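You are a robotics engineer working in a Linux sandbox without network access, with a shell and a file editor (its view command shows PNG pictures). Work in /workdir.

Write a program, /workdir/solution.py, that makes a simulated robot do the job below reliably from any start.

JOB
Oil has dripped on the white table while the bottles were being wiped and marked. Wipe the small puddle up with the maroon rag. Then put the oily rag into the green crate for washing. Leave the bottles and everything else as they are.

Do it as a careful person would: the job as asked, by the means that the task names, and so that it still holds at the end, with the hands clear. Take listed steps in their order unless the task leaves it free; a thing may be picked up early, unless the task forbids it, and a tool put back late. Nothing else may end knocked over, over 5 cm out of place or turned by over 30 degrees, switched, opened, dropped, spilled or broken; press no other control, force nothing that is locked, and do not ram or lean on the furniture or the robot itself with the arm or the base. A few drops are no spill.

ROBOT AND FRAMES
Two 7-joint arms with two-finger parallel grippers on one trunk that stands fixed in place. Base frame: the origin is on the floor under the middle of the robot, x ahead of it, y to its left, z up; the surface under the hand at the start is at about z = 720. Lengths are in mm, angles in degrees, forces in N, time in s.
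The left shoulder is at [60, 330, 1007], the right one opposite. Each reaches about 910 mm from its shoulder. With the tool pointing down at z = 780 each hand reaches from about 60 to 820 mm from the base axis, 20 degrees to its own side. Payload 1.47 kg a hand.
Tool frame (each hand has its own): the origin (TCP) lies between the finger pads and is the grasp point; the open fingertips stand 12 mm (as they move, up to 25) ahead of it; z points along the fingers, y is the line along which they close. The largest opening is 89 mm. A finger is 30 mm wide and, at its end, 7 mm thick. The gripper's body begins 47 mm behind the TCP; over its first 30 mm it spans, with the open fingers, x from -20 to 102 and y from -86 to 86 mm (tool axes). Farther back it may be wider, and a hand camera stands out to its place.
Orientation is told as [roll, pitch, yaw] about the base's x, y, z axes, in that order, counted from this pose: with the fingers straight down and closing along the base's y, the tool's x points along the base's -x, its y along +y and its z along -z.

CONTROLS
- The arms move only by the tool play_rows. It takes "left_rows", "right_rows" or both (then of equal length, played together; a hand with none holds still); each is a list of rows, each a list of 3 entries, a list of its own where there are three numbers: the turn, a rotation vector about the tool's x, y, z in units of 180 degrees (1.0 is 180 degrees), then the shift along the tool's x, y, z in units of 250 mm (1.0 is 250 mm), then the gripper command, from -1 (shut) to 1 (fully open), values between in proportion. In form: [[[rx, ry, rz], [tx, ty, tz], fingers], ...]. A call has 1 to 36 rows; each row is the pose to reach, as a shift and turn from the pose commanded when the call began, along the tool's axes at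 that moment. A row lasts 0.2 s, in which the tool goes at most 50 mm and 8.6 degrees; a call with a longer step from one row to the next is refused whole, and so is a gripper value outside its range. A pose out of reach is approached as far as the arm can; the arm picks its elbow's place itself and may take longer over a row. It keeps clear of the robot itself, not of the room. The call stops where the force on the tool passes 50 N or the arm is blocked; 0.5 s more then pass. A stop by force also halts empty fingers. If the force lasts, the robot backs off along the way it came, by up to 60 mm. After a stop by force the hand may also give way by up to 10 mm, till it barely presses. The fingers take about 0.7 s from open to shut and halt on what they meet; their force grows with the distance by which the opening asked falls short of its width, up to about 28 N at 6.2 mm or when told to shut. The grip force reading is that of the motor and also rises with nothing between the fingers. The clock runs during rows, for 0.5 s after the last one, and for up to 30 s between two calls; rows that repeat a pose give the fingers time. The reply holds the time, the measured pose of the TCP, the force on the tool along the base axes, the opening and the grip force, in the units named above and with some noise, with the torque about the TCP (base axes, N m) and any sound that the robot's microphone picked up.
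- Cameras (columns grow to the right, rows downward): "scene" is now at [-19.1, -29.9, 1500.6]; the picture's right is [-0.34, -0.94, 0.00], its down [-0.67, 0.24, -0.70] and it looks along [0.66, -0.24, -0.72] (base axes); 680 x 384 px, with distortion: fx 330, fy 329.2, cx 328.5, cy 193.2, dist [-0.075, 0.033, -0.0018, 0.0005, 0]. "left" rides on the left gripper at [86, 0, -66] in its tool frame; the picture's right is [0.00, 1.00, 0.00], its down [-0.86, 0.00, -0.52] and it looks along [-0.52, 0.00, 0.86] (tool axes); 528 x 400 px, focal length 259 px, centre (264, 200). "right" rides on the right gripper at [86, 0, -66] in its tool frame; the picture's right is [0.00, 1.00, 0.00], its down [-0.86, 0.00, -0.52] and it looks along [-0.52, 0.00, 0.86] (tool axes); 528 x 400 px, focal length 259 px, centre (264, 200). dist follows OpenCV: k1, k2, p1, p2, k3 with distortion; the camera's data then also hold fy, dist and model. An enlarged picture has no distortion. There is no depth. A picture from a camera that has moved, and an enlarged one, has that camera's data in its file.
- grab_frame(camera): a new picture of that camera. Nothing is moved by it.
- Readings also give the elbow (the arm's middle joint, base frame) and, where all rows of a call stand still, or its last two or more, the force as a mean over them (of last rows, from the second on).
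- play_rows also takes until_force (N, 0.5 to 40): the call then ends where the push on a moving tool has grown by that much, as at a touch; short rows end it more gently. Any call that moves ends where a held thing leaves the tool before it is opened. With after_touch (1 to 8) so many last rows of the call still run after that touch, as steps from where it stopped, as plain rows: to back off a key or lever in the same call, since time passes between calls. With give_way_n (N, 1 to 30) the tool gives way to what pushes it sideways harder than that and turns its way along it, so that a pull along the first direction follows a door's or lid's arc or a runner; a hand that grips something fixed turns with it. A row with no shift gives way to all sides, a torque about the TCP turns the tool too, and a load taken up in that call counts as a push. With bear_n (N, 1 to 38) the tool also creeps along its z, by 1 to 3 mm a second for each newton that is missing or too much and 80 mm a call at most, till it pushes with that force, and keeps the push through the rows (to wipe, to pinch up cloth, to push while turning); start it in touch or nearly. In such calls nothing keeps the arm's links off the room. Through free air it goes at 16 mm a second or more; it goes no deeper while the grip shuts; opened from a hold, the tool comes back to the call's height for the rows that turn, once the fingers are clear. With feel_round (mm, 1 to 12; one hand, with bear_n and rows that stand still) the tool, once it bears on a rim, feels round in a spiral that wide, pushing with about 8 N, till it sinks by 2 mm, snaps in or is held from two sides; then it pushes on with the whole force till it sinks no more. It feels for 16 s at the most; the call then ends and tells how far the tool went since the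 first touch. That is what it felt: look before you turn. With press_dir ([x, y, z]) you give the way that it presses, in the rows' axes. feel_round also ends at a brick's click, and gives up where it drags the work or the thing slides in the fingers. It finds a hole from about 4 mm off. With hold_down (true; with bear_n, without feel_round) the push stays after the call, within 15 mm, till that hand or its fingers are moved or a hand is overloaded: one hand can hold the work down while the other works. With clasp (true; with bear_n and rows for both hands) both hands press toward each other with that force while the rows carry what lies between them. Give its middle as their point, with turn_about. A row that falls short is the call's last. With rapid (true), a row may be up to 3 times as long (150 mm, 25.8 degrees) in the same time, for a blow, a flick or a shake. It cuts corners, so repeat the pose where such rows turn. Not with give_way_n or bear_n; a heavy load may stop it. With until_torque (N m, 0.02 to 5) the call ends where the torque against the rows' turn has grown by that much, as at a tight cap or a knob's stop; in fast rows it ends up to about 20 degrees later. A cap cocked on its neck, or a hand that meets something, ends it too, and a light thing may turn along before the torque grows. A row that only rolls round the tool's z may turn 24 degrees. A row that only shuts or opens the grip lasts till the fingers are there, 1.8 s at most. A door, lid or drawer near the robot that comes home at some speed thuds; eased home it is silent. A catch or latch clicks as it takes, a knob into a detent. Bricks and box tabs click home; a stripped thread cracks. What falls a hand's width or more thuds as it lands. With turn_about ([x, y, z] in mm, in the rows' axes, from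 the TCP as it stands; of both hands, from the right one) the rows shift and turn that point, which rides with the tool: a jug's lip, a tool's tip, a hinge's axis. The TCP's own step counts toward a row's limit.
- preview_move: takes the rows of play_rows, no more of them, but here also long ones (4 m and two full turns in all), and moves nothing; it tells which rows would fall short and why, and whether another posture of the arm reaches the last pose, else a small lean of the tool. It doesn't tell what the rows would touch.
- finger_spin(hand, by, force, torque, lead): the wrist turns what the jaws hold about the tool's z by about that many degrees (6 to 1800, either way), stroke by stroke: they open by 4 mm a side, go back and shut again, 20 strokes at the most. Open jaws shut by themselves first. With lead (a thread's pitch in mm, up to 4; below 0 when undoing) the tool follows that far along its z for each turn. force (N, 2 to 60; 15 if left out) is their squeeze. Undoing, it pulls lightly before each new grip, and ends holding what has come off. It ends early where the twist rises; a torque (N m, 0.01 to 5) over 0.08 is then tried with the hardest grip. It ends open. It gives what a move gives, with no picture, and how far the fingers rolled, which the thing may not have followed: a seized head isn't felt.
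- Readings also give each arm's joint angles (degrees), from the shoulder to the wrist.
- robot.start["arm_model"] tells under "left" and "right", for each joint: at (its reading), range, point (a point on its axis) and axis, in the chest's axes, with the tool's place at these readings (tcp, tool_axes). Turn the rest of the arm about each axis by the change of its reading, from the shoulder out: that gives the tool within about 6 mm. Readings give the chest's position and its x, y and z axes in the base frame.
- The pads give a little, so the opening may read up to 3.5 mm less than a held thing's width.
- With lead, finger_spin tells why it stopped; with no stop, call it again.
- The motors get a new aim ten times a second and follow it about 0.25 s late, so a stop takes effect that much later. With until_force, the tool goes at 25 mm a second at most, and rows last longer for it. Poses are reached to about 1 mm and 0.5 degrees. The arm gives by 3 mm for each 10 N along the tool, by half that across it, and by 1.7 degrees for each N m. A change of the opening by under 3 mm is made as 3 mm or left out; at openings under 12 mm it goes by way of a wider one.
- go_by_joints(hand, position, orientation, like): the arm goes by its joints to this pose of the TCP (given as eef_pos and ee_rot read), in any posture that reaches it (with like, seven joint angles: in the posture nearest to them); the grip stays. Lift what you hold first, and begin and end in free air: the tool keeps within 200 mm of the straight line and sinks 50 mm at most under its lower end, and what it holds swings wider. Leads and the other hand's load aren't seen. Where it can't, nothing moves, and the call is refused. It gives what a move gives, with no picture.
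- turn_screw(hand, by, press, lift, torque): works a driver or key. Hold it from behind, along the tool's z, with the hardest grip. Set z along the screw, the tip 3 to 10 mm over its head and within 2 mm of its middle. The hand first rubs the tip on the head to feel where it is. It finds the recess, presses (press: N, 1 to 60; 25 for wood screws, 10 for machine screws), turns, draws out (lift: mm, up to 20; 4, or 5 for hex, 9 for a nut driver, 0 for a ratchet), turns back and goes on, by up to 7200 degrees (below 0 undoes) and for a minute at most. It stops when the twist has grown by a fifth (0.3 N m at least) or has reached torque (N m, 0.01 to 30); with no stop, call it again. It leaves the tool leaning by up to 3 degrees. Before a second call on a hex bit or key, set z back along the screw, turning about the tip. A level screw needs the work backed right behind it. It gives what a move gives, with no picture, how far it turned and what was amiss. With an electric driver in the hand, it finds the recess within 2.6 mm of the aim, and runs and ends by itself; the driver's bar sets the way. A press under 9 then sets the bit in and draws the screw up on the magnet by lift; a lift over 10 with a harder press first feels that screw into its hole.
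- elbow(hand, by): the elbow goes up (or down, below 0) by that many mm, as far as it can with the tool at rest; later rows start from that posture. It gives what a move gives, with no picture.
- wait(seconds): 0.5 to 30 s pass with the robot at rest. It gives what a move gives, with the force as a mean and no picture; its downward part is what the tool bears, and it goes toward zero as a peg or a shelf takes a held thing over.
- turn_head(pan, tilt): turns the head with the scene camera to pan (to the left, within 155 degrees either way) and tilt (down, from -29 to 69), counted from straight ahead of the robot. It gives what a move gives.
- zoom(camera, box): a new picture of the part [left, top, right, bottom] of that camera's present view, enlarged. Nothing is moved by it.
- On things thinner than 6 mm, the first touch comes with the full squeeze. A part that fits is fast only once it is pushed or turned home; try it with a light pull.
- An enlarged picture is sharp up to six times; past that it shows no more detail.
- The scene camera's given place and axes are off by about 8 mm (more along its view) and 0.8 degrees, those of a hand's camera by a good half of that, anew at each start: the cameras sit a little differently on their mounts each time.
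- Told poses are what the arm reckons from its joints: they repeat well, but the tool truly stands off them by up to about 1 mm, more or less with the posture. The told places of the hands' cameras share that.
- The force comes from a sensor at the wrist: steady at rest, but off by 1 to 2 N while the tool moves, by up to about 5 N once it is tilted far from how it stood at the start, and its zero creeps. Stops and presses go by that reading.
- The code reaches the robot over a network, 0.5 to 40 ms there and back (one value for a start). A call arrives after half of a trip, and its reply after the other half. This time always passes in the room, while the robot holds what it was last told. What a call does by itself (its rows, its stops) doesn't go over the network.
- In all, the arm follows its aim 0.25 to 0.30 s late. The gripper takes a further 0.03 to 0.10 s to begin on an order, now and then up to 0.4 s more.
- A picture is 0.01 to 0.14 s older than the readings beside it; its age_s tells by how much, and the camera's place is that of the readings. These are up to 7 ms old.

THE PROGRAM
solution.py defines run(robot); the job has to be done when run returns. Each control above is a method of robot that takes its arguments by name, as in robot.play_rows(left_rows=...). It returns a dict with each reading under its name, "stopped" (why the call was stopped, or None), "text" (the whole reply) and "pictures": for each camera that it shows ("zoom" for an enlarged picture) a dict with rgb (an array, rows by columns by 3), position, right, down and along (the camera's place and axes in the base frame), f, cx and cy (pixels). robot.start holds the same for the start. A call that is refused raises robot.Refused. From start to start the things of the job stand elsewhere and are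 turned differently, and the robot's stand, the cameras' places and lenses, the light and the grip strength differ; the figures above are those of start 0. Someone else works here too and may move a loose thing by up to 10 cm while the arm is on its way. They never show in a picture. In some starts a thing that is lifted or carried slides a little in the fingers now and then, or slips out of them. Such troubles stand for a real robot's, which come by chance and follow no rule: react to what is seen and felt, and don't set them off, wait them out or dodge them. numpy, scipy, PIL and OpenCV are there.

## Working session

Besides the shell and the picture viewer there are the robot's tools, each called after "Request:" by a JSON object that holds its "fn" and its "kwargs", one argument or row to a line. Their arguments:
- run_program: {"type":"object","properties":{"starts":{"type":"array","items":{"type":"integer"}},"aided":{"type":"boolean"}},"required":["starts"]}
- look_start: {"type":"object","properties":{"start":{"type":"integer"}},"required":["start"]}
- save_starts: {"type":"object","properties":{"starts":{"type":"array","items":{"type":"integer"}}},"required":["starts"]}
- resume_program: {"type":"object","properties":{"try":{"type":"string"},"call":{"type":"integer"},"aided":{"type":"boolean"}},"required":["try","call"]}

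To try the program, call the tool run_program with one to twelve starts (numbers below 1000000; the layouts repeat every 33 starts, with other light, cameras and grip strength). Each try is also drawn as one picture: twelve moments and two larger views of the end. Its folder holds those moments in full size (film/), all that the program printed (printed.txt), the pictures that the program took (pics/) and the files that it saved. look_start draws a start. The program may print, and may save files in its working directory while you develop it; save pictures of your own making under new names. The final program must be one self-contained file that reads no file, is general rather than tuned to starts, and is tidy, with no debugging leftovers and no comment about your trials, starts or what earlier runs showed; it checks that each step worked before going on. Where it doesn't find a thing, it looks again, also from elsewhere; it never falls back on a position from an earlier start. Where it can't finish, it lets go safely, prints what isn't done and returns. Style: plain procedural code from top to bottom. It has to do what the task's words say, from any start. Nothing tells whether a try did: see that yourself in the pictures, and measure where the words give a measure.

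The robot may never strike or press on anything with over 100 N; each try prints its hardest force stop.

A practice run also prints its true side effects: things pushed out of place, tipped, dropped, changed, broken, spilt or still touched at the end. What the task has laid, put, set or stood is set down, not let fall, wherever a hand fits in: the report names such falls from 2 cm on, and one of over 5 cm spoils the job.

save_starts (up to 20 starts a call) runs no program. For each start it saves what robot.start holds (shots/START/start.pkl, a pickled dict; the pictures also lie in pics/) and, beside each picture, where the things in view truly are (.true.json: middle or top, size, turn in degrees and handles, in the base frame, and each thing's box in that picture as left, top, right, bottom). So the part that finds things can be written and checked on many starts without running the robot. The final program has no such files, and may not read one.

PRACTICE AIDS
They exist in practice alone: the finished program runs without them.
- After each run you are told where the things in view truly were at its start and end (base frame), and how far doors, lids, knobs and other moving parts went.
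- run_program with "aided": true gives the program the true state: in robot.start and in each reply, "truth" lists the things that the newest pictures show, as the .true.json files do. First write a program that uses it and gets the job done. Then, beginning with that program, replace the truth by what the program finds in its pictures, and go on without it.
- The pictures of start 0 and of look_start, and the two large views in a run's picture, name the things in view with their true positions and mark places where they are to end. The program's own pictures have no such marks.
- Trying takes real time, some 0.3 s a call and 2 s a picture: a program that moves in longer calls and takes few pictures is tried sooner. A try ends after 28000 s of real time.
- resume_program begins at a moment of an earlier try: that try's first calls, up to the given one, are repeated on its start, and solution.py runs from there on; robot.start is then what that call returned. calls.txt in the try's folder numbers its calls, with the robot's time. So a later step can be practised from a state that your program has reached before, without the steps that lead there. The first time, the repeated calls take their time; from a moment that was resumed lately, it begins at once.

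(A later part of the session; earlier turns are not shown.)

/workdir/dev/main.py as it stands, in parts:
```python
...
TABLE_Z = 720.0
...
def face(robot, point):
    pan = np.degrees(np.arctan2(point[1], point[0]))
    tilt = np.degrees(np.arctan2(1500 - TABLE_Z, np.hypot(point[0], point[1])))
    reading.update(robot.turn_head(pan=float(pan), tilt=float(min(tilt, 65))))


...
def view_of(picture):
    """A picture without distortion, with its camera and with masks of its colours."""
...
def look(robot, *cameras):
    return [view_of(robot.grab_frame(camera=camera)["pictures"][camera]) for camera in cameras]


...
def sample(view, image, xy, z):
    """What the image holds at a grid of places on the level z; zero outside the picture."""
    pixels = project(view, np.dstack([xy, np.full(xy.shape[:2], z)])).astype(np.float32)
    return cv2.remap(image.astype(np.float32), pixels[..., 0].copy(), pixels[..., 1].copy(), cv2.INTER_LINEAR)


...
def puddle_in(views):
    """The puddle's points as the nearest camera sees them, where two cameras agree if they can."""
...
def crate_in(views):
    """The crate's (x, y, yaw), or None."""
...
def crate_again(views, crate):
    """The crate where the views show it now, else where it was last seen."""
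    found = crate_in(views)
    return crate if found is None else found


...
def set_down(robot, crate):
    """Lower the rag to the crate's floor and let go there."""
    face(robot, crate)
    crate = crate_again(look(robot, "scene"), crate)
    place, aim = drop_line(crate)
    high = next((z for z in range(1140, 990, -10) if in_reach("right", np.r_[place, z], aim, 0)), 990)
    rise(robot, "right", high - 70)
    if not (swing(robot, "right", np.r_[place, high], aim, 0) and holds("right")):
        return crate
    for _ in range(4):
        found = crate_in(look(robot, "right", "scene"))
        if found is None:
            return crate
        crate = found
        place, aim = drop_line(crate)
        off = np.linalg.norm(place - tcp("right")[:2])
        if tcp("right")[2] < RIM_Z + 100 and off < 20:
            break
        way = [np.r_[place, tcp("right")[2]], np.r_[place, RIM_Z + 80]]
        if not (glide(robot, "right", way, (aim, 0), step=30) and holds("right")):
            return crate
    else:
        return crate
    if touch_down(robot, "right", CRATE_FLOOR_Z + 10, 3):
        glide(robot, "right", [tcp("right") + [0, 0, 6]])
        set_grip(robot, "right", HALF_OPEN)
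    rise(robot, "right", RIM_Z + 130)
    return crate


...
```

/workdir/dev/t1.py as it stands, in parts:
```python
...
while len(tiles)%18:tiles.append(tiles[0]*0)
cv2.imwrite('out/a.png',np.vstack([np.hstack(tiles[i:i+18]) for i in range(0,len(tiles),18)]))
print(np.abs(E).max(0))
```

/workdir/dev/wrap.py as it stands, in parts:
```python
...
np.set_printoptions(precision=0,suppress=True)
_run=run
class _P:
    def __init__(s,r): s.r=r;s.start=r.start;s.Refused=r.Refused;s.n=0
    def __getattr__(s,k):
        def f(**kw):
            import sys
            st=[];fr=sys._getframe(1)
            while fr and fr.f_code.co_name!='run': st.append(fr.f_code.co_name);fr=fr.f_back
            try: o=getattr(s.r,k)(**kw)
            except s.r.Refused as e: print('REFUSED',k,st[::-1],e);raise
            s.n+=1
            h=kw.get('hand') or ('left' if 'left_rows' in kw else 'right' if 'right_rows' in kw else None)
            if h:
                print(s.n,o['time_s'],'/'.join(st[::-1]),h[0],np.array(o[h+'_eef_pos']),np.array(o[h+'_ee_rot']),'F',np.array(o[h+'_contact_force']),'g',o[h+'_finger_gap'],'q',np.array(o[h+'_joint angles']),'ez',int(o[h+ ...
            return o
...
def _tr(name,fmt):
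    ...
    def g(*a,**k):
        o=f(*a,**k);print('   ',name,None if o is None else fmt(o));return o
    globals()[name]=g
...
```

Request:
{"fn": "run_program", "kwargs": {
  "starts": [2,8,10,11]
}}

```text
start 2: the program ran to its end; ended at 98 s after 50 calls; force stops 0; side effects: none; picture: runs/008_start2/film.png
truly, at the start (base frame, mm): maroon rag middle [767.0, 29.0, 731.0], its own corners [[727.0, 168.0, 721.0], [651.0, -57.0, 727.0], [826.0, -68.0, 724.0], [861.0, 80.0, 725.0]], 63% lying open; plastic crate middle [582.0, -507.0, 805.0], turned 23.0 degrees
truly, at the end (base frame, mm): maroon rag middle [568.0, -505.0, 744.0], its own corners [[536.0, -480.0, 733.0], [547.0, -544.0, 739.0], [492.0, -548.0, 739.0], [503.0, -524.0, 733.0]], 26% lying open; plastic crate middle [582.0, -507.0, 805.0], turned 23.0 degrees
truly, parts that move: near sanitiser bottle press disc turns from 0 (shut) to 22 (open) degrees: 14 at the start, 14 to 14 on the way, 14 at the end; first oil bottle press disc turns from 0 (shut) to 22 (open) degrees: 0 at the start, 0 to 0 on the way, 0 at the end; second oil bottle press disc turns from 0 (shut) to 22 (open) degrees: 0 at the start, 0 to 0 on the way, 0 at the end; fourth oil bottle press disc turns from 0 (shut) to 22 (open) degrees: 0 at the start, 0 to 0 on the way, 0 at the end; third oil bottle press disc turns from 0 (shut) to 22 (open) degrees: 0 at the start, 0 to 0 on the way, 0 at the end
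0, '')
21 51.5 hand_over/swing l [ 520.  220. 1150.] [   0.   -0. -130.] F [ 0. -0. -0.] g 3.6 q [20.  2. -7. 85.  0. 94. 63.] ez 1298  
22 57.6 hand_over/swing r [ 436.  121. 1075.] [-130.   90.  100.] F [-0. -0.  0.] g 88.8 q [115.  67. -92. 138. -12. -72.  73.] ez 1123  
23 59.6 hand_over/glide r [ 514.  212. 1074.] [-97.  90. 133.] F [-1. -1. -0.] g 88.8 q [ 99.  68. -83. 110. -10. -59.  75.] ez 1109  
24 62.5 hand_over/set_grip r [ 514.  212. 1075.] [-145.   90.   85.] F [-1. -1.  0.] g 4.3 q [ 99.  69. -84. 110. -10. -59.  76.] ez 1106  
25 63.7 hand_over/set_grip l [ 520.  220. 1150.] [   0.   -0. -130.] F [0. 0. 0.] g 58.1 q [20.  2. -7. 85.  0. 93. 63.] ez 1299  
26 66.4 hand_over/glide l [ 520.  349. 1206.] [   0.   -0. -130.] F [-0.  0.  0.] g 58.1 q [ 11.   3. -14.  73.   1. 104.  47.] ez 1296  
    crate_in [ 583. -504.   23.]
29 73.4 set_down/swing r [ 560. -514. 1140.] [  -0.    0. -157.] F [ 0. -0.  0.] g 4.3 q [-20.  14.  -1.  70.   0.  95. -44.] ez 1278  
    crate_in [ 587. -504.  203.]
32 75.5 set_down/glide r [ 564. -515.  970.] [   0.   -0. -157.] F [-0.  0.  0.] g 4.3 q [-19.  13.  -1. 101.   0.  66. -43.] ez 1280  
    crate_in [ 586. -503.   23.]
35 85.0 set_down/touch_down/glide r [ 564. -514.  763.] [   0.   -0. -157.] F [0. 0. 2.] g 4.3 q [-19.  30.  -1. 113.   0.  37. -43.] ez 1234 stopped in row 16 TOUCH  
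36 85.8 set_down/glide r [ 563. -514.  768.] [   0.   -0. -157.] F [ 0. -0.  0.] g 4.3 q [-19.  29.  -1. 113.   0.  38. -43.] ez 1236  
37 87.0 set_down/set_grip r [ 563. -514.  768.] [   0.   -0. -157.] F [-0. -0.  0.] g 58.1 q [-19.  29.  -1. 113.   0.  38. -43.] ez 1238  
38 89.3 set_down/rise/glide r [ 562. -514. 1020.] [   0.   -0. -157.] F [-0. -0.  0.] g 58.1 q [-19.  11.  -2.  94.   0.  74. -43.] ez 1284  
39 91.2 search/go_to_lookout/swing l [ 520.  300. 1100.] [   0.   30. -180.] F [-0. -0. -0.] g 58.1 q [  6. -25.  -1. 131.  -4.  45.   7.] ez 1294  
40 92.4 search/go_to_lookout/set_grip l [ 520.  300. 1100.] [   0.   30. -180.] F [-0.  0.  0.] g 88.8 q [  6. -25.  -1. 131.  -4.  45.   7.] ez 1294  
41 94.1 search/go_to_lookout/swing r [ 500. -300. 1120.] [  0.  30. 180.] F [-0. -1.  0.] g 58.1 q [  5. -30.   0. 131.  -3.  49.   7.] ez 1287  
42 95.2 search/go_to_lookout/set_grip r [ 500. -300. 1120.] [  0.  30. 180.] F [-0. -0.  0.] g 88.8 q [  5. -30.   0. 131.  -3.  49.   7.] ez 1287  
    crate_in [ 580. -506.  203.]
    rag_in ('crate', array([ 573., -502.]))
The oil is wiped up and the rag lies in the crate.

start 8: the program ran to its end; ended at 89 s after 50 calls; force stops 0; side effects: none; picture: runs/008_start8/film.png
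truly, at the start (base frame, mm): maroon rag middle [717.0, 130.0, 731.0], its own corners [[677.0, 268.0, 721.0], [601.0, 43.0, 727.0], [776.0, 32.0, 724.0], [811.0, 180.0, 725.0]], 63% lying open; plastic crate middle [459.0, -184.0, 805.0], turned -8.0 degrees
truly, at the end (base frame, mm): maroon rag middle [457.0, -200.0, 753.0], its own corners [[446.0, -171.0, 741.0], [444.0, -196.0, 740.0], [404.0, -199.0, 733.0], [395.0, -200.0, 733.0]], 17% lying open; plastic crate middle [459.0, -184.0, 805.0], turned -8.0 degrees; near sanitiser bottle press disc middle [861.0, 222.0, 882.0], turned to 14.0 degrees (shut 0.0, open 22.0); white cap middle [862.0, 222.0, 868.0], turned -52.0 degrees; blue marker cap middle [770.0, 310.0, 731.0], turned -109.0 degrees
truly, parts that move: near sanitiser bottle press disc turns from 0 (shut) to 22 (open) degrees: 14 at the start, 14 to 14 on the way, 14 at the end; first oil bottle press disc turns from 0 (shut) to 22 (open) degrees: 0 at the start, 0 to 0 on the way, 0 at the end; second oil bottle press disc turns from 0 (shut) to 22 (open) degrees: 0 at the start, 0 to 0 on the way, 0 at the end; fourth oil bottle press disc turns from 0 (shut) to 22 (open) degrees: 0 at the start, 0 to 0 on the way, 0 at the end; third oil bottle press disc turns from 0 (shut) to 22 (open) degrees: 0 at the start, 0 to 0 on the way, 0 at the end
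.  45.  27.] ez 1251  
    oil_left (0, '')
21 47.0 hand_over/swing l [ 520.  220. 1150.] [  -0.    0. -130.] F [-0.  0. -0.] g 3.1 q [18.  2. -5. 85.  0. 94. 63.] ez 1297  
22 52.3 hand_over/swing r [ 437.  119. 1074.] [ 95.  90. -35.] F [-0. -1.  1.] g 88.7 q [115.  67. -92. 138. -12. -72.  73.] ez 1123  
23 54.3 hand_over/glide r [ 514.  213. 1076.] [ 98.  90. -32.] F [-0. -0.  1.] g 88.7 q [100.  69. -84. 110. -10. -59.  76.] ez 1106  
24 55.6 hand_over/set_grip r [ 514.  214. 1075.] [ 86.  90. -44.] F [ 0. -1.  1.] g 3.7 q [100.  69. -84. 110. -10. -59.  76.] ez 1105  
25 56.8 hand_over/set_grip l [ 520.  220. 1150.] [  -0.    0. -130.] F [-0.  0. -0.] g 57.5 q [18.  2. -5. 85.  0. 94. 64.] ez 1299  
26 58.7 hand_over/glide l [ 520.  351. 1204.] [   0.   -0. -130.] F [ 0.  0. -0.] g 57.5 q [  9.   3. -12.  74.   1. 103.  47.] ez 1297  
    crate_in [ 495. -221.  -10.]
29 65.0 set_down/swing r [ 470. -217. 1141.] [  0.   0. 171.] F [0. 0. 0.] g 3.7 q [16. -8. -0. 98. -0. 91. 25.] ez 1305  
    crate_in [ 475. -184.  175.]
32 67.3 set_down/glide r [ 451. -180.  970.] [ -0.   0. 174.] F [0. 0. 1.] g 3.7 q [ 18. -10.   3. 127.   1.  63.  26.] ez 1304  
    crate_in [ 477. -190.  172.]
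35 76.8 set_down/touch_down/glide r [ 451. -180.  762.] [  0.   0. 174.] F [0. 0. 1.] g 3.7 q [ 18.  14.   3. 140.  -2.  27.  28.] ez 1279 stopped in row 16 TOUCH  
36 77.6 set_down/glide r [ 449. -182.  766.] [  0.   0. 174.] F [ 0.  0. -0.] g 3.7 q [ 17.  12.   3. 140.  -2.  27.  28.] ez 1281  
37 78.8 set_down/set_grip r [ 450. -181.  767.] [  0.  -0. 174.] F [0. 0. 0.] g 58.1 q [ 17.  12.   3. 140.  -2.  28.  28.] ez 1282  
38 81.1 set_down/rise/glide r [ 450. -182. 1021.] [  0.   0. 174.] F [ 0. -0.  0.] g 58.1 q [ 17. -12.   4. 120.   1.  71.  26.] ez 1305  
39 83.0 search/go_to_lookout/swing l [ 520.  300. 1100.] [ -0.  30. 180.] F [-0.  0.  1.] g 57.5 q [  6. -26.  -1. 131.  -4.  44.   7.] ez 1294  
40 84.0 search/go_to_lookout/set_grip l [ 520.  300. 1100.] [ -0.  30. 180.] F [-0.  0.  1.] g 88.7 q [  6. -26.  -1. 131.  -4.  44.   7.] ez 1294  
41 85.3 search/go_to_lookout/swing r [ 500. -300. 1120.] [   0.   30. -180.] F [-0. -0.  0.] g 58.1 q [  5. -30.  -0. 131.  -3.  48.   6.] ez 1287  
42 86.5 search/go_to_lookout/set_grip r [ 500. -300. 1120.] [   0.   30. -180.] F [-0. -0.  0.] g 88.7 q [  5. -30.  -0. 131.  -3.  48.   6.] ez 1287  
    crate_in [ 458. -181.  174.]
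    rag_in ('crate', array([ 448., -193.]))
The oil is wiped up and the rag lies in the crate.

start 10: the program ran to its end; ended at 93 s after 49 calls; force stops 0; side effects: none; picture: runs/008_start10/film.png
truly, at the start (base frame, mm): maroon rag middle [767.0, 29.0, 731.0], its own corners [[727.0, 168.0, 721.0], [651.0, -57.0, 727.0], [826.0, -68.0, 724.0], [861.0, 80.0, 725.0]], 63% lying open; plastic crate middle [539.0, -277.0, 805.0], turned -172.0 degrees
truly, at the end (base frame, mm): maroon rag middle [554.0, -296.0, 746.0], its own corners [[525.0, -269.0, 741.0], [515.0, -330.0, 743.0], [488.0, -337.0, 733.0], [477.0, -311.0, 733.0]], 19% lying open; plastic crate middle [539.0, -277.0, 805.0], turned -172.0 degrees
truly, parts that move: near sanitiser bottle press disc turns from 0 (shut) to 22 (open) degrees: 14 at the start, 14 to 14 on the way, 14 at the end; first oil bottle press disc turns from 0 (shut) to 22 (open) degrees: 0 at the start, 0 to 0 on the way, 0 at the end; second oil bottle press disc turns from 0 (shut) to 22 (open) degrees: 0 at the start, 0 to 0 on the way, 0 at the end; fourth oil bottle press disc turns from 0 (shut) to 22 (open) degrees: 0 at the start, 0 to 0 on the way, 0 at the end; third oil bottle press disc turns from 0 (shut) to 22 (open) degrees: 0 at the start, 0 to 0 on the way, 0 at the end; far sanitiser bottle press disc turns from 0 (shut) to 22 (open) degrees: 0 at the start, 0 to 0 on the way, 0 at the end
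(0, '')
20 48.2 hand_over/swing l [ 520.  220. 1150.] [  -0.    0. -130.] F [ 0. -0. -0.] g 4.4 q [21.  2. -8. 85.  0. 94. 64.] ez 1298  
21 53.2 hand_over/swing r [ 437.  120. 1075.] [-69.  90. 161.] F [ 4. -2. -3.] g 88.8 q [115.  67. -92. 138. -12. -72.  73.] ez 1124  
22 55.2 hand_over/glide r [ 514.  213. 1074.] [-168.   90.   62.] F [ 4. -2. -3.] g 88.8 q [100.  69. -84. 111. -10. -59.  75.] ez 1108  
23 60.7 hand_over/set_grip r [ 514.  212. 1075.] [-178.   90.   52.] F [ 4. -2. -3.] g 3.7 q [100.  69. -84. 111. -10. -59.  74.] ez 1108  
24 61.9 hand_over/set_grip l [ 520.  220. 1150.] [  -0.   -0. -130.] F [-0.  0.  0.] g 57.3 q [21.  2. -8. 85.  0. 94. 63.] ez 1297  
25 63.9 hand_over/glide l [ 520.  350. 1205.] [  -0.   -0. -130.] F [0. 0. 0.] g 57.3 q [ 11.   4. -15.  73.   1. 104.  47.] ez 1296  
    crate_in [ 563. -285.  189.]
28 69.4 set_down/swing r [ 538. -289. 1140.] [  -0.    0. -172.] F [ 0. -0. -0.] g 3.7 q [ 9.  2. -5. 86.  0. 92. -4.] ez 1297  
    crate_in [ 561. -282.    8.]
31 71.5 set_down/glide r [ 536. -285.  970.] [  -0.    0. -172.] F [ 0. -0. -0.] g 3.7 q [  9.   2.  -4. 114.   0.  64.  -3.] ez 1298  
    crate_in [ 560. -279.    7.]
34 81.0 set_down/touch_down/glide r [ 537. -286.  761.] [  -0.    0. -172.] F [ 0. -0.  1.] g 3.7 q [  5.  22.   0. 127.   0.  31.  -3.] ez 1258 stopped in row 16 TOUCH  
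35 81.8 set_down/glide r [ 536. -286.  766.] [  -0.    0. -172.] F [ 0. -0. -0.] g 3.7 q [  5.  21.   0. 127.   0.  32.  -3.] ez 1262  
36 82.9 set_down/set_grip r [ 536. -286.  767.] [   0.   -0. -172.] F [ 0. -0.  0.] g 58.0 q [  5.  21.   0. 127.  -0.  32.  -2.] ez 1262  
37 85.3 set_down/rise/glide r [ 536. -287. 1021.] [   0.    0. -172.] F [-0. -0. -0.] g 58.0 q [  5.   0.   0. 108.  -0.  72.  -3.] ez 1300  
38 87.2 search/go_to_lookout/swing l [ 520.  300. 1100.] [   0.   30. -180.] F [-0.  0.  0.] g 57.3 q [  5. -25.  -1. 131.  -4.  45.   7.] ez 1294  
39 88.2 search/go_to_lookout/set_grip l [ 520.  300. 1100.] [   0.   30. -180.] F [0. 0. 0.] g 88.8 q [  5. -25.  -1. 131.  -4.  45.   7.] ez 1294  
40 89.5 search/go_to_lookout/swing r [ 500. -300. 1120.] [   0.   30. -180.] F [ 2. -0. -1.] g 58.0 q [  4. -30.   1. 131.  -2.  49.   6.] ez 1288  
41 90.5 search/go_to_lookout/set_grip r [ 500. -300. 1120.] [   0.   30. -180.] F [ 2. -0. -1.] g 88.8 q [  4. -30.   1. 131.  -2.  49.   6.] ez 1288  
    crate_in [ 551. -279.    8.]
    rag_in ('crate', array([ 554., -297.]))
The oil is wiped up and the rag lies in the crate.

start 11: the program ran to its end; ended at 92 s after 49 calls; force stops 0; side effects: none; picture: runs/008_start11/film.png
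truly, at the start (base frame, mm): maroon rag middle [817.0, 29.0, 731.0], its own corners [[777.0, 168.0, 721.0], [701.0, -57.0, 727.0], [876.0, -68.0, 724.0], [911.0, 80.0, 725.0]], 63% lying open; plastic crate middle [606.0, -315.0, 805.0], turned -100.0 degrees
truly, at the end (base frame, mm): maroon rag middle [602.0, -313.0, 748.0], its own corners [[546.0, -294.0, 738.0], [557.0, -280.0, 759.0], [546.0, -358.0, 733.0], [555.0, -289.0, 733.0]], 21% lying open; plastic crate middle [606.0, -315.0, 805.0], turned -100.0 degrees
truly, parts that move: near sanitiser bottle press disc turns from 0 (shut) to 22 (open) degrees: 14 at the start, 14 to 14 on the way, 14 at the end; first oil bottle press disc turns from 0 (shut) to 22 (open) degrees: 0 at the start, 0 to 0 on the way, 0 at the end; second oil bottle press disc turns from 0 (shut) to 22 (open) degrees: 0 at the start, 0 to 0 on the way, 0 at the end; fourth oil bottle press disc turns from 0 (shut) to 22 (open) degrees: 0 at the start, 0 to 0 on the way, 0 at the end; third oil bottle press disc turns from 0 (shut) to 22 (open) degrees: 0 at the start, 0 to 0 on the way, 0 at the end
2.  33.   9.] ez 1298  
    oil_left (0, '')
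20 48.3 hand_over/swing l [ 520.  219. 1150.] [  -0.    0. -130.] F [ 0.  0. -1.] g 4.4 q [19.  2. -6. 85.  0. 93. 64.] ez 1299  
21 53.6 hand_over/swing r [ 437.  120. 1075.] [137.  90.   7.] F [0. 0. 0.] g 88.8 q [115.  67. -92. 138. -12. -72.  73.] ez 1123  
22 55.6 hand_over/glide r [ 513.  214. 1075.] [ -31.   90. -161.] F [-0.  0. -0.] g 88.8 q [100.  69. -84. 111. -11. -59.  75.] ez 1109  
23 58.7 hand_over/set_grip r [ 513.  213. 1075.] [ -27.   90. -157.] F [-0.  0.  0.] g 3.3 q [100.  68. -84. 111. -11. -59.  75.] ez 1109  
24 59.9 hand_over/set_grip l [ 520.  220. 1150.] [  -0.    0. -130.] F [ 0. -0. -1.] g 57.4 q [19.  2. -6. 85.  0. 94. 63.] ez 1299  
25 61.9 hand_over/glide l [ 519.  351. 1205.] [   0.    0. -130.] F [ 0. -0. -0.] g 57.7 q [  9.   3. -13.  73.   1. 104.  47.] ez 1296  
    crate_in [ 623. -321.   80.]
28 67.8 set_down/swing r [ 599. -317. 1140.] [  0.  -0. 170.] F [ 0. -0. -0.] g 3.3 q [ 2. 16. -0. 68.  0. 96. 11.] ez 1273  
    crate_in [ 612. -320.   80.]
31 70.0 set_down/glide r [ 589. -315.  971.] [ -0.   0. 170.] F [ 0. -0. -0.] g 3.3 q [  2.  11.  -0. 103.   0.  66.  12.] ez 1285  
    crate_in [ 611. -318.   80.]
34 79.5 set_down/touch_down/glide r [ 590. -316.  763.] [ -0.   0. 170.] F [0. 0. 1.] g 3.3 q [  2.  29.  -0. 115.   0.  36.  11.] ez 1239 stopped in row 16 TOUCH  
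35 80.2 set_down/glide r [ 589. -316.  768.] [ -0.   0. 170.] F [ 0.  0. -0.] g 3.3 q [  2.  28.  -0. 115.   0.  37.  11.] ez 1240  
36 81.4 set_down/set_grip r [ 589. -316.  768.] [ -0.   0. 170.] F [ 0.  0. -0.] g 58.1 q [  2.  28.  -0. 115.   0.  37.  11.] ez 1241  
37 83.8 set_down/rise/glide r [ 589. -316. 1020.] [ -0.   0. 170.] F [ 0.  0. -0.] g 58.1 q [ 2. 10. -0. 96.  0. 74. 12.] ez 1287  
38 85.7 search/go_to_lookout/swing l [ 520.  300. 1100.] [ -0.  30. 180.] F [-0.  0. -0.] g 57.7 q [  5. -25.  -1. 131.  -4.  44.   7.] ez 1293  
39 86.6 search/go_to_lookout/set_grip l [ 520.  300. 1100.] [ -0.  30. 180.] F [-0.  0. -1.] g 88.4 q [  5. -25.  -1. 131.  -4.  44.   7.] ez 1293  
40 88.2 search/go_to_lookout/swing r [ 500. -300. 1119.] [ -0.  30. 180.] F [ 0.  0. -0.] g 58.1 q [  4. -30.   1. 131.  -2.  48.   6.] ez 1287  
41 89.1 search/go_to_lookout/set_grip r [ 500. -300. 1120.] [ -0.  30. 180.] F [ 0.  0. -0.] g 88.8 q [  4. -30.   1. 131.  -2.  48.   6.] ez 1287  
    crate_in [ 607. -317.   80.]
    rag_in ('crate', array([ 601., -322.]))
The oil is wiped up and the rag lies in the crate.
```

```bash
cd /workdir; ls runs; cat runs/*_start2/printed.txt
```

```text
003_start0
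004_start0
005_start0
006_start0
008_start10
008_start11
008_start2
008_start8
    puddle_in (array([543., 193.]), 832)
    crate_in [ 579. -514.   23.]
    rag_in ('table', array([745.,  24.]))
    plan_grasp ('left', array([745.,  24.]), -24, 30)
1 4.0 pick_up/swing l [ 677.   54. 1000.] [  0.  30. 156.] F [0. 0. 0.] g 88.8 q [24. 19. -0. 98.  0. 32.  0.] ez 1265  
    crate_in [ 582. -505.   23.]
    rag_in ('table', array([761.,  36.]))
    plan_grasp ('left', array([761.,  36.]), -22, 30)
5 7.5 pick_up/glide l [762.  36. 792.] [ -0.  30. 157.] F [ 0. -0.  0.] g 88.8 q [23. 53. -0. 79.  0. 17. -0.] ez 1140  
    rag_in ('table', array([771.,  31.]))
7 10.7 pick_up/touch_down/glide l [762.  36. 738.] [ -0.  30. 157.] F [0. 0. 1.] g 88.8 q [23. 60.  0. 77.  0. 13. -0.] ez 1109 stopped in row 5 TOUCH th 
8 16.2 pick_up/set_grip l [764.  34. 749.] [  0.  31. 157.] F [-1. -1. 10.] g 4.1 q [23. 59.  0. 77.  0. 13. -1.] ez 1112  
9 18.8 pick_up/glide l [718.  53. 940.] [  0.  30. 157.] F [ 0.  0. -0.] g 4.1 q [22. 30.  0. 92.  0. 27. -0.] ez 1233  
10 22.1 wipe/glide l [483. 152. 791.] [ -0.  -0. 164.] F [ 0. -0. -0.] g 4.1 q [ 23.  15.   0. 130.  -1.  35.   7.] ez 1277  
11 24.7 wipe/touch_down/glide l [484. 151. 752.] [ -0.  -0. 164.] F [0. 0. 2.] g 4.1 q [ 23.  21.   0. 131.  -1.  29.   8.] ez 1263 stopped in row 4 TOUCH th 
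12 32.5 wipe/glide l [540. 233. 750.] [ -0.  -0. 164.] F [-3.  0.  7.] g 4.1 q [ 12.  25.  -0. 124.  -0.  32.  -4.] ez 1249  
13 33.6 wipe/glide l [602. 233. 750.] [ -0.  -0. 164.] F [-3. -0.  5.] g 4.1 q [ 11.  34.  -0. 109.   0.  38.  -6.] ez 1222  
14 41.4 wipe/glide l [579. 241. 750.] [ -0.   0. 164.] F [0. 2. 5.] g 4.1 q [ 10.  30.  -0. 116.  -0.  34.  -6.] ez 1234  
15 43.1 wipe/glide l [576. 126. 750.] [ -0.  -0. 164.] F [-0.  2.  6.] g 4.1 q [ 20.  34.   1. 108.  -2.  38.   6.] ez 1220  
17 48.3 g/oil_left/glide l [431. 362. 945.] [   0.   20. -175.] F [-0.  0. -0.] g 4.1 q [ 17. -34. -23. 156. -21.  37.  16.] ez 1277  
    oil_left (0, '')
21 51.5 hand_over/swing l [ 520.  220. 1150.] [   0.   -0. -130.] F [ 0. -0. -0.] g 3.6 q [20.  2. -7. 85.  0. 94. 63.] ez 1298  
22 57.6 hand_over/swing r [ 436.  121. 1075.] [-130.   90.  100.] F [-0. -0.  0.] g 88.8 q [115.  67. -92. 138. -12. -72.  73.] ez 1123  
23 59.6 hand_over/glide r [ 514.  212. 1074.] [-97.  90. 133.] F [-1. -1. -0.] g 88.8 q [ 99.  68. -83. 110. -10. -59.  75.] ez 1109  
24 62.5 hand_over/set_grip r [ 514.  212. 1075.] [-145.   90.   85.] F [-1. -1.  0.] g 4.3 q [ 99.  69. -84. 110. -10. -59.  76.] ez 1106  
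25 63.7 hand_over/set_grip l [ 520.  220. 1150.] [   0.   -0. -130.] F [0. 0. 0.] g 58.1 q [20.  2. -7. 85.  0. 93. 63.] ez 1299  
26 66.4 hand_over/glide l [ 520.  349. 1206.] [   0.   -0. -130.] F [-0.  0.  0.] g 58.1 q [ 11.   3. -14.  73.   1. 104.  47.] ez 1296  
    crate_in [ 583. -504.   23.]
29 73.4 set_down/swing r [ 560. -514. 1140.] [  -0.    0. -157.] F [ 0. -0.  0.] g 4.3 q [-20.  14.  -1.  70.   0.  95. -44.] ez 1278  
    crate_in [ 587. -504.  203.]
32 75.5 set_down/glide r [ 564. -515.  970.] [   0.   -0. -157.] F [-0.  0.  0.] g 4.3 q [-19.  13.  -1. 101.   0.  66. -43.] ez 1280  
    crate_in [ 586. -503.   23.]
35 85.0 set_down/touch_down/glide r [ 564. -514.  763.] [   0.   -0. -157.] F [0. 0. 2.] g 4.3 q [-19.  30.  -1. 113.   0.  37. -43.] ez 1234 stopped in row 16 TOUCH  
36 85.8 set_down/glide r [ 563. -514.  768.] [   0.   -0. -157.] F [ 0. -0.  0.] g 4.3 q [-19.  29.  -1. 113.   0.  38. -43.] ez 1236  
37 87.0 set_down/set_grip r [ 563. -514.  768.] [   0.   -0. -157.] F [-0. -0.  0.] g 58.1 q [-19.  29.  -1. 113.   0.  38. -43.] ez 1238  
38 89.3 set_down/rise/glide r [ 562. -514. 1020.] [   0.   -0. -157.] F [-0. -0.  0.] g 58.1 q [-19.  11.  -2.  94.   0.  74. -43.] ez 1284  
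39 91.2 search/go_to_lookout/swing l [ 520.  300. 1100.] [   0.   30. -180.] F [-0. -0. -0.] g 58.1 q [  6. -25.  -1. 131.  -4.  45.   7.] ez 1294  
40 92.4 search/go_to_lookout/set_grip l [ 520.  300. 1100.] [   0.   30. -180.] F [-0.  0.  0.] g 88.8 q [  6. -25.  -1. 131.  -4.  45.   7.] ez 1294  
41 94.1 search/go_to_lookout/swing r [ 500. -300. 1120.] [  0.  30. 180.] F [-0. -1.  0.] g 58.1 q [  5. -30.   0. 131.  -3.  49.   7.] ez 1287  
42 95.2 search/go_to_lookout/set_grip r [ 500. -300. 1120.] [  0.  30. 180.] F [-0. -0.  0.] g 88.8 q [  5. -30.   0. 131.  -3.  49.   7.] ez 1287  
    crate_in [ 580. -506.  203.]
    rag_in ('crate', array([ 573., -502.]))
The oil is wiped up and the rag lies in the crate.
```

```bash
cd /workdir; cat > dev/chk.py <<'E'
# contrast-enhanced top-down crops of the puddle's place: start, after wiping (hand, zoom), at the end
import sys,glob,json,re;sys.path.insert(0,'dev')
from main import *
def load(f):
    p=json.load(open(f[:-4]+'.json'));p['rgb']=cv2.imread(f)[...,::-1];return view_of(p)
def crop(v,c,tag):
    xy=np.dstack(np.meshgrid(np.arange(c[0]-130,c[0]+130,1.3),np.arange(c[1]-130,c[1]+130,1.3),indexing='ij'))
    t=sample(v,v['rgb'],xy,TABLE_Z)[::-1,::-1,::-1];t=cv2.GaussianBlur(np.ascontiguousarray(t),(0,0),0.8);m=np.median(t.reshape(-1,3),0)
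    o=np.clip((t-m)*6+160,0,255).astype(np.uint8)[:200,:200].copy();cv2.putText(o,tag+' %d'%m.mean(),(2,12),0,.42,(0,0,255));return o
rows=[]
for r in sys.argv[1:]:
    fs=sorted(glob.glob(r+'/pics/*.png'));V=[load(f) for f in fs if '/000_' in f];c=puddle_in(V).mean(0)
    z=[i for i,f in enumerate(fs) if 'zoom' in f][-1];l=[f for f in fs[:z] if 'left' in f][-1];e=[f for f in fs if 'left' in f][-1]
    rows.append(np.vstack([crop(V[0],c,r.split('_')[-1]),crop(load(l),c,'wiped'),crop(load(fs[z]),c,'zoom'),crop(load(e),c,'end')]))
cv2.imwrite('out/a.png',np.hstack(rows))
E
python dev/chk.py runs/008_*
```

```text
(no output)
```

View /workdir/out/a.png

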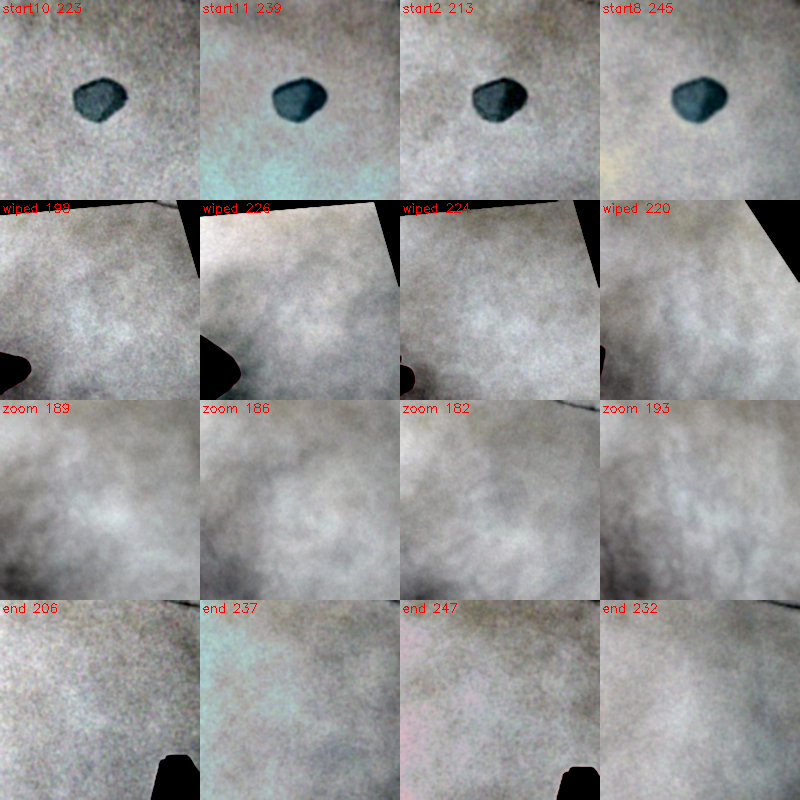

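View /workdir/runs/008_start8/film.png

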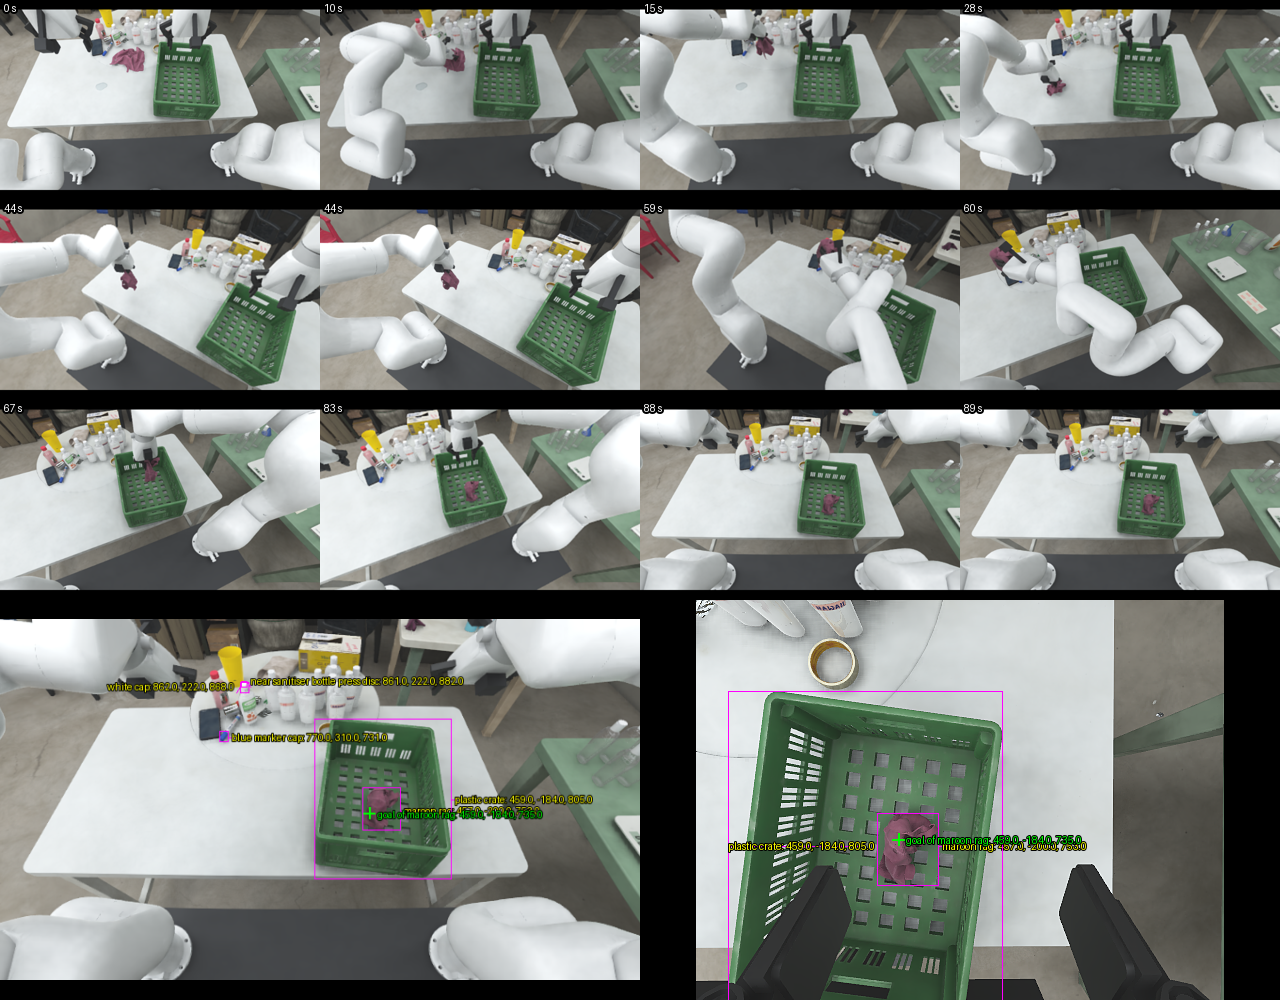

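```bash
cd /workdir; python - <<'E'
s=open('dev/main.py').read()
s=s.replace('''    face(robot, crate)
    crate = crate_again(look(robot, "scene"), crate)
''','''    face(robot, crate)
''')
open('dev/main.py','w').write(s)
w=open('dev/wrap.py').read()
w=w.replace("_run=run\n","_run=run\ndef _log(*a):\n    with open('log.txt','a') as f: print(*a,file=f)\n").replace("print(s.n","_log(s.n").replace("print('   '","_log('   '")
open('dev/wrap.py','w').write(w)
E
cat dev/main.py dev/wrap.py > solution.py
cat > dev/t3.py <<'E'
import sys,glob,json,re;sys.path.insert(0,'dev')
from main import *
np.set_printoptions(precision=0,suppress=True)
def load(f):
    p=json.load(open(f[:-4]+'.json'));p['rgb']=cv2.imread(f)[...,::-1];return view_of(p)
for r in sys.argv[1:]:
    s=int(r.split('start')[-1])%33
    t=[t for t in json.load(open(f'shots/{s}/pics/000_scene.true.json'))['things'] if 'crate' in t['name']][0];cc=np.r_[t['centre'][:2],t['yaw']]
    fs=sorted(glob.glob(r+'/pics/*.png'));z=[i for i,f in enumerate(fs) if 'zoom' in f][-1]
    def er(V):
        c=crate_in(V)
        if c is None: return None
        e=c-cc;e[2]=(e[2]+90)%180-90;return e
    for i in range(z,len(fs)-1):
        if 'right' in fs[i] and 'scene' in fs[i+1]:
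            a,b=load(fs[i]),load(fs[i+1]);print(s,fs[i][-13:],'hand',er([a]),'scene',er([b]),'both',er([a,b]))
E
python dev/t3.py runs/008_*
```

```text
10 037_right.png hand [15. 10. -1.] scene [23. -6.  0.] both [22. -5. -0.]
10 040_right.png hand [-7.  8. -0.] scene [22. -7.  0.] both [21. -2. -1.]
10 054_right.png hand [4. 2. 1.] scene [23. -3.  0.] both [12. -2.  0.]
10 058_right.png hand [ 3.  5. -0.] scene [23. -3.  0.] both [13. -2.  0.]
11 037_right.png hand [-2. -8. -1.] scene [16. -5. -0.] both [ 6. -5. -0.]
11 040_right.png hand [ -1. -13.  -1.] scene [16. -5.  0.] both [ 5. -3. -0.]
11 054_right.png hand [-8. -8. -1.] scene [15. -6. -1.] both [ 1. -2. -0.]
11 058_right.png hand [ -7. -10.  -1.] scene [16. -6. -1.] both [ 0. -3. -1.]
2 039_right.png hand [27. 10.  0.] scene [ 3.  6. -1.] both [ 5.  3. -0.]
2 042_right.png hand [-30. -12.  -1.] scene [ 3.  5. -1.] both [ 4.  4. -0.]
2 057_right.png hand [-1.  1.  0.] scene [-7.  4.  1.] both [-2.  1. -0.]
2 061_right.png hand [-1.  1. -0.] scene [-7.  5.  1.] both [-2.  1. -0.]
8 038_right.png hand [-6.  9. -0.] scene [20. -8.  0.] both [16.  0.  3.]
8 041_right.png hand [-15.   6.  -4.] scene [19. -9. -0.] both [18. -6. -0.]
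8 055_right.png hand [-3.  9.  0.] scene [18. -8. -0.] both [14.  2.  2.]
8 059_right.png hand [-3.  9.  0.] scene [19. -8. -0.] both [13.  3.  1.]
```

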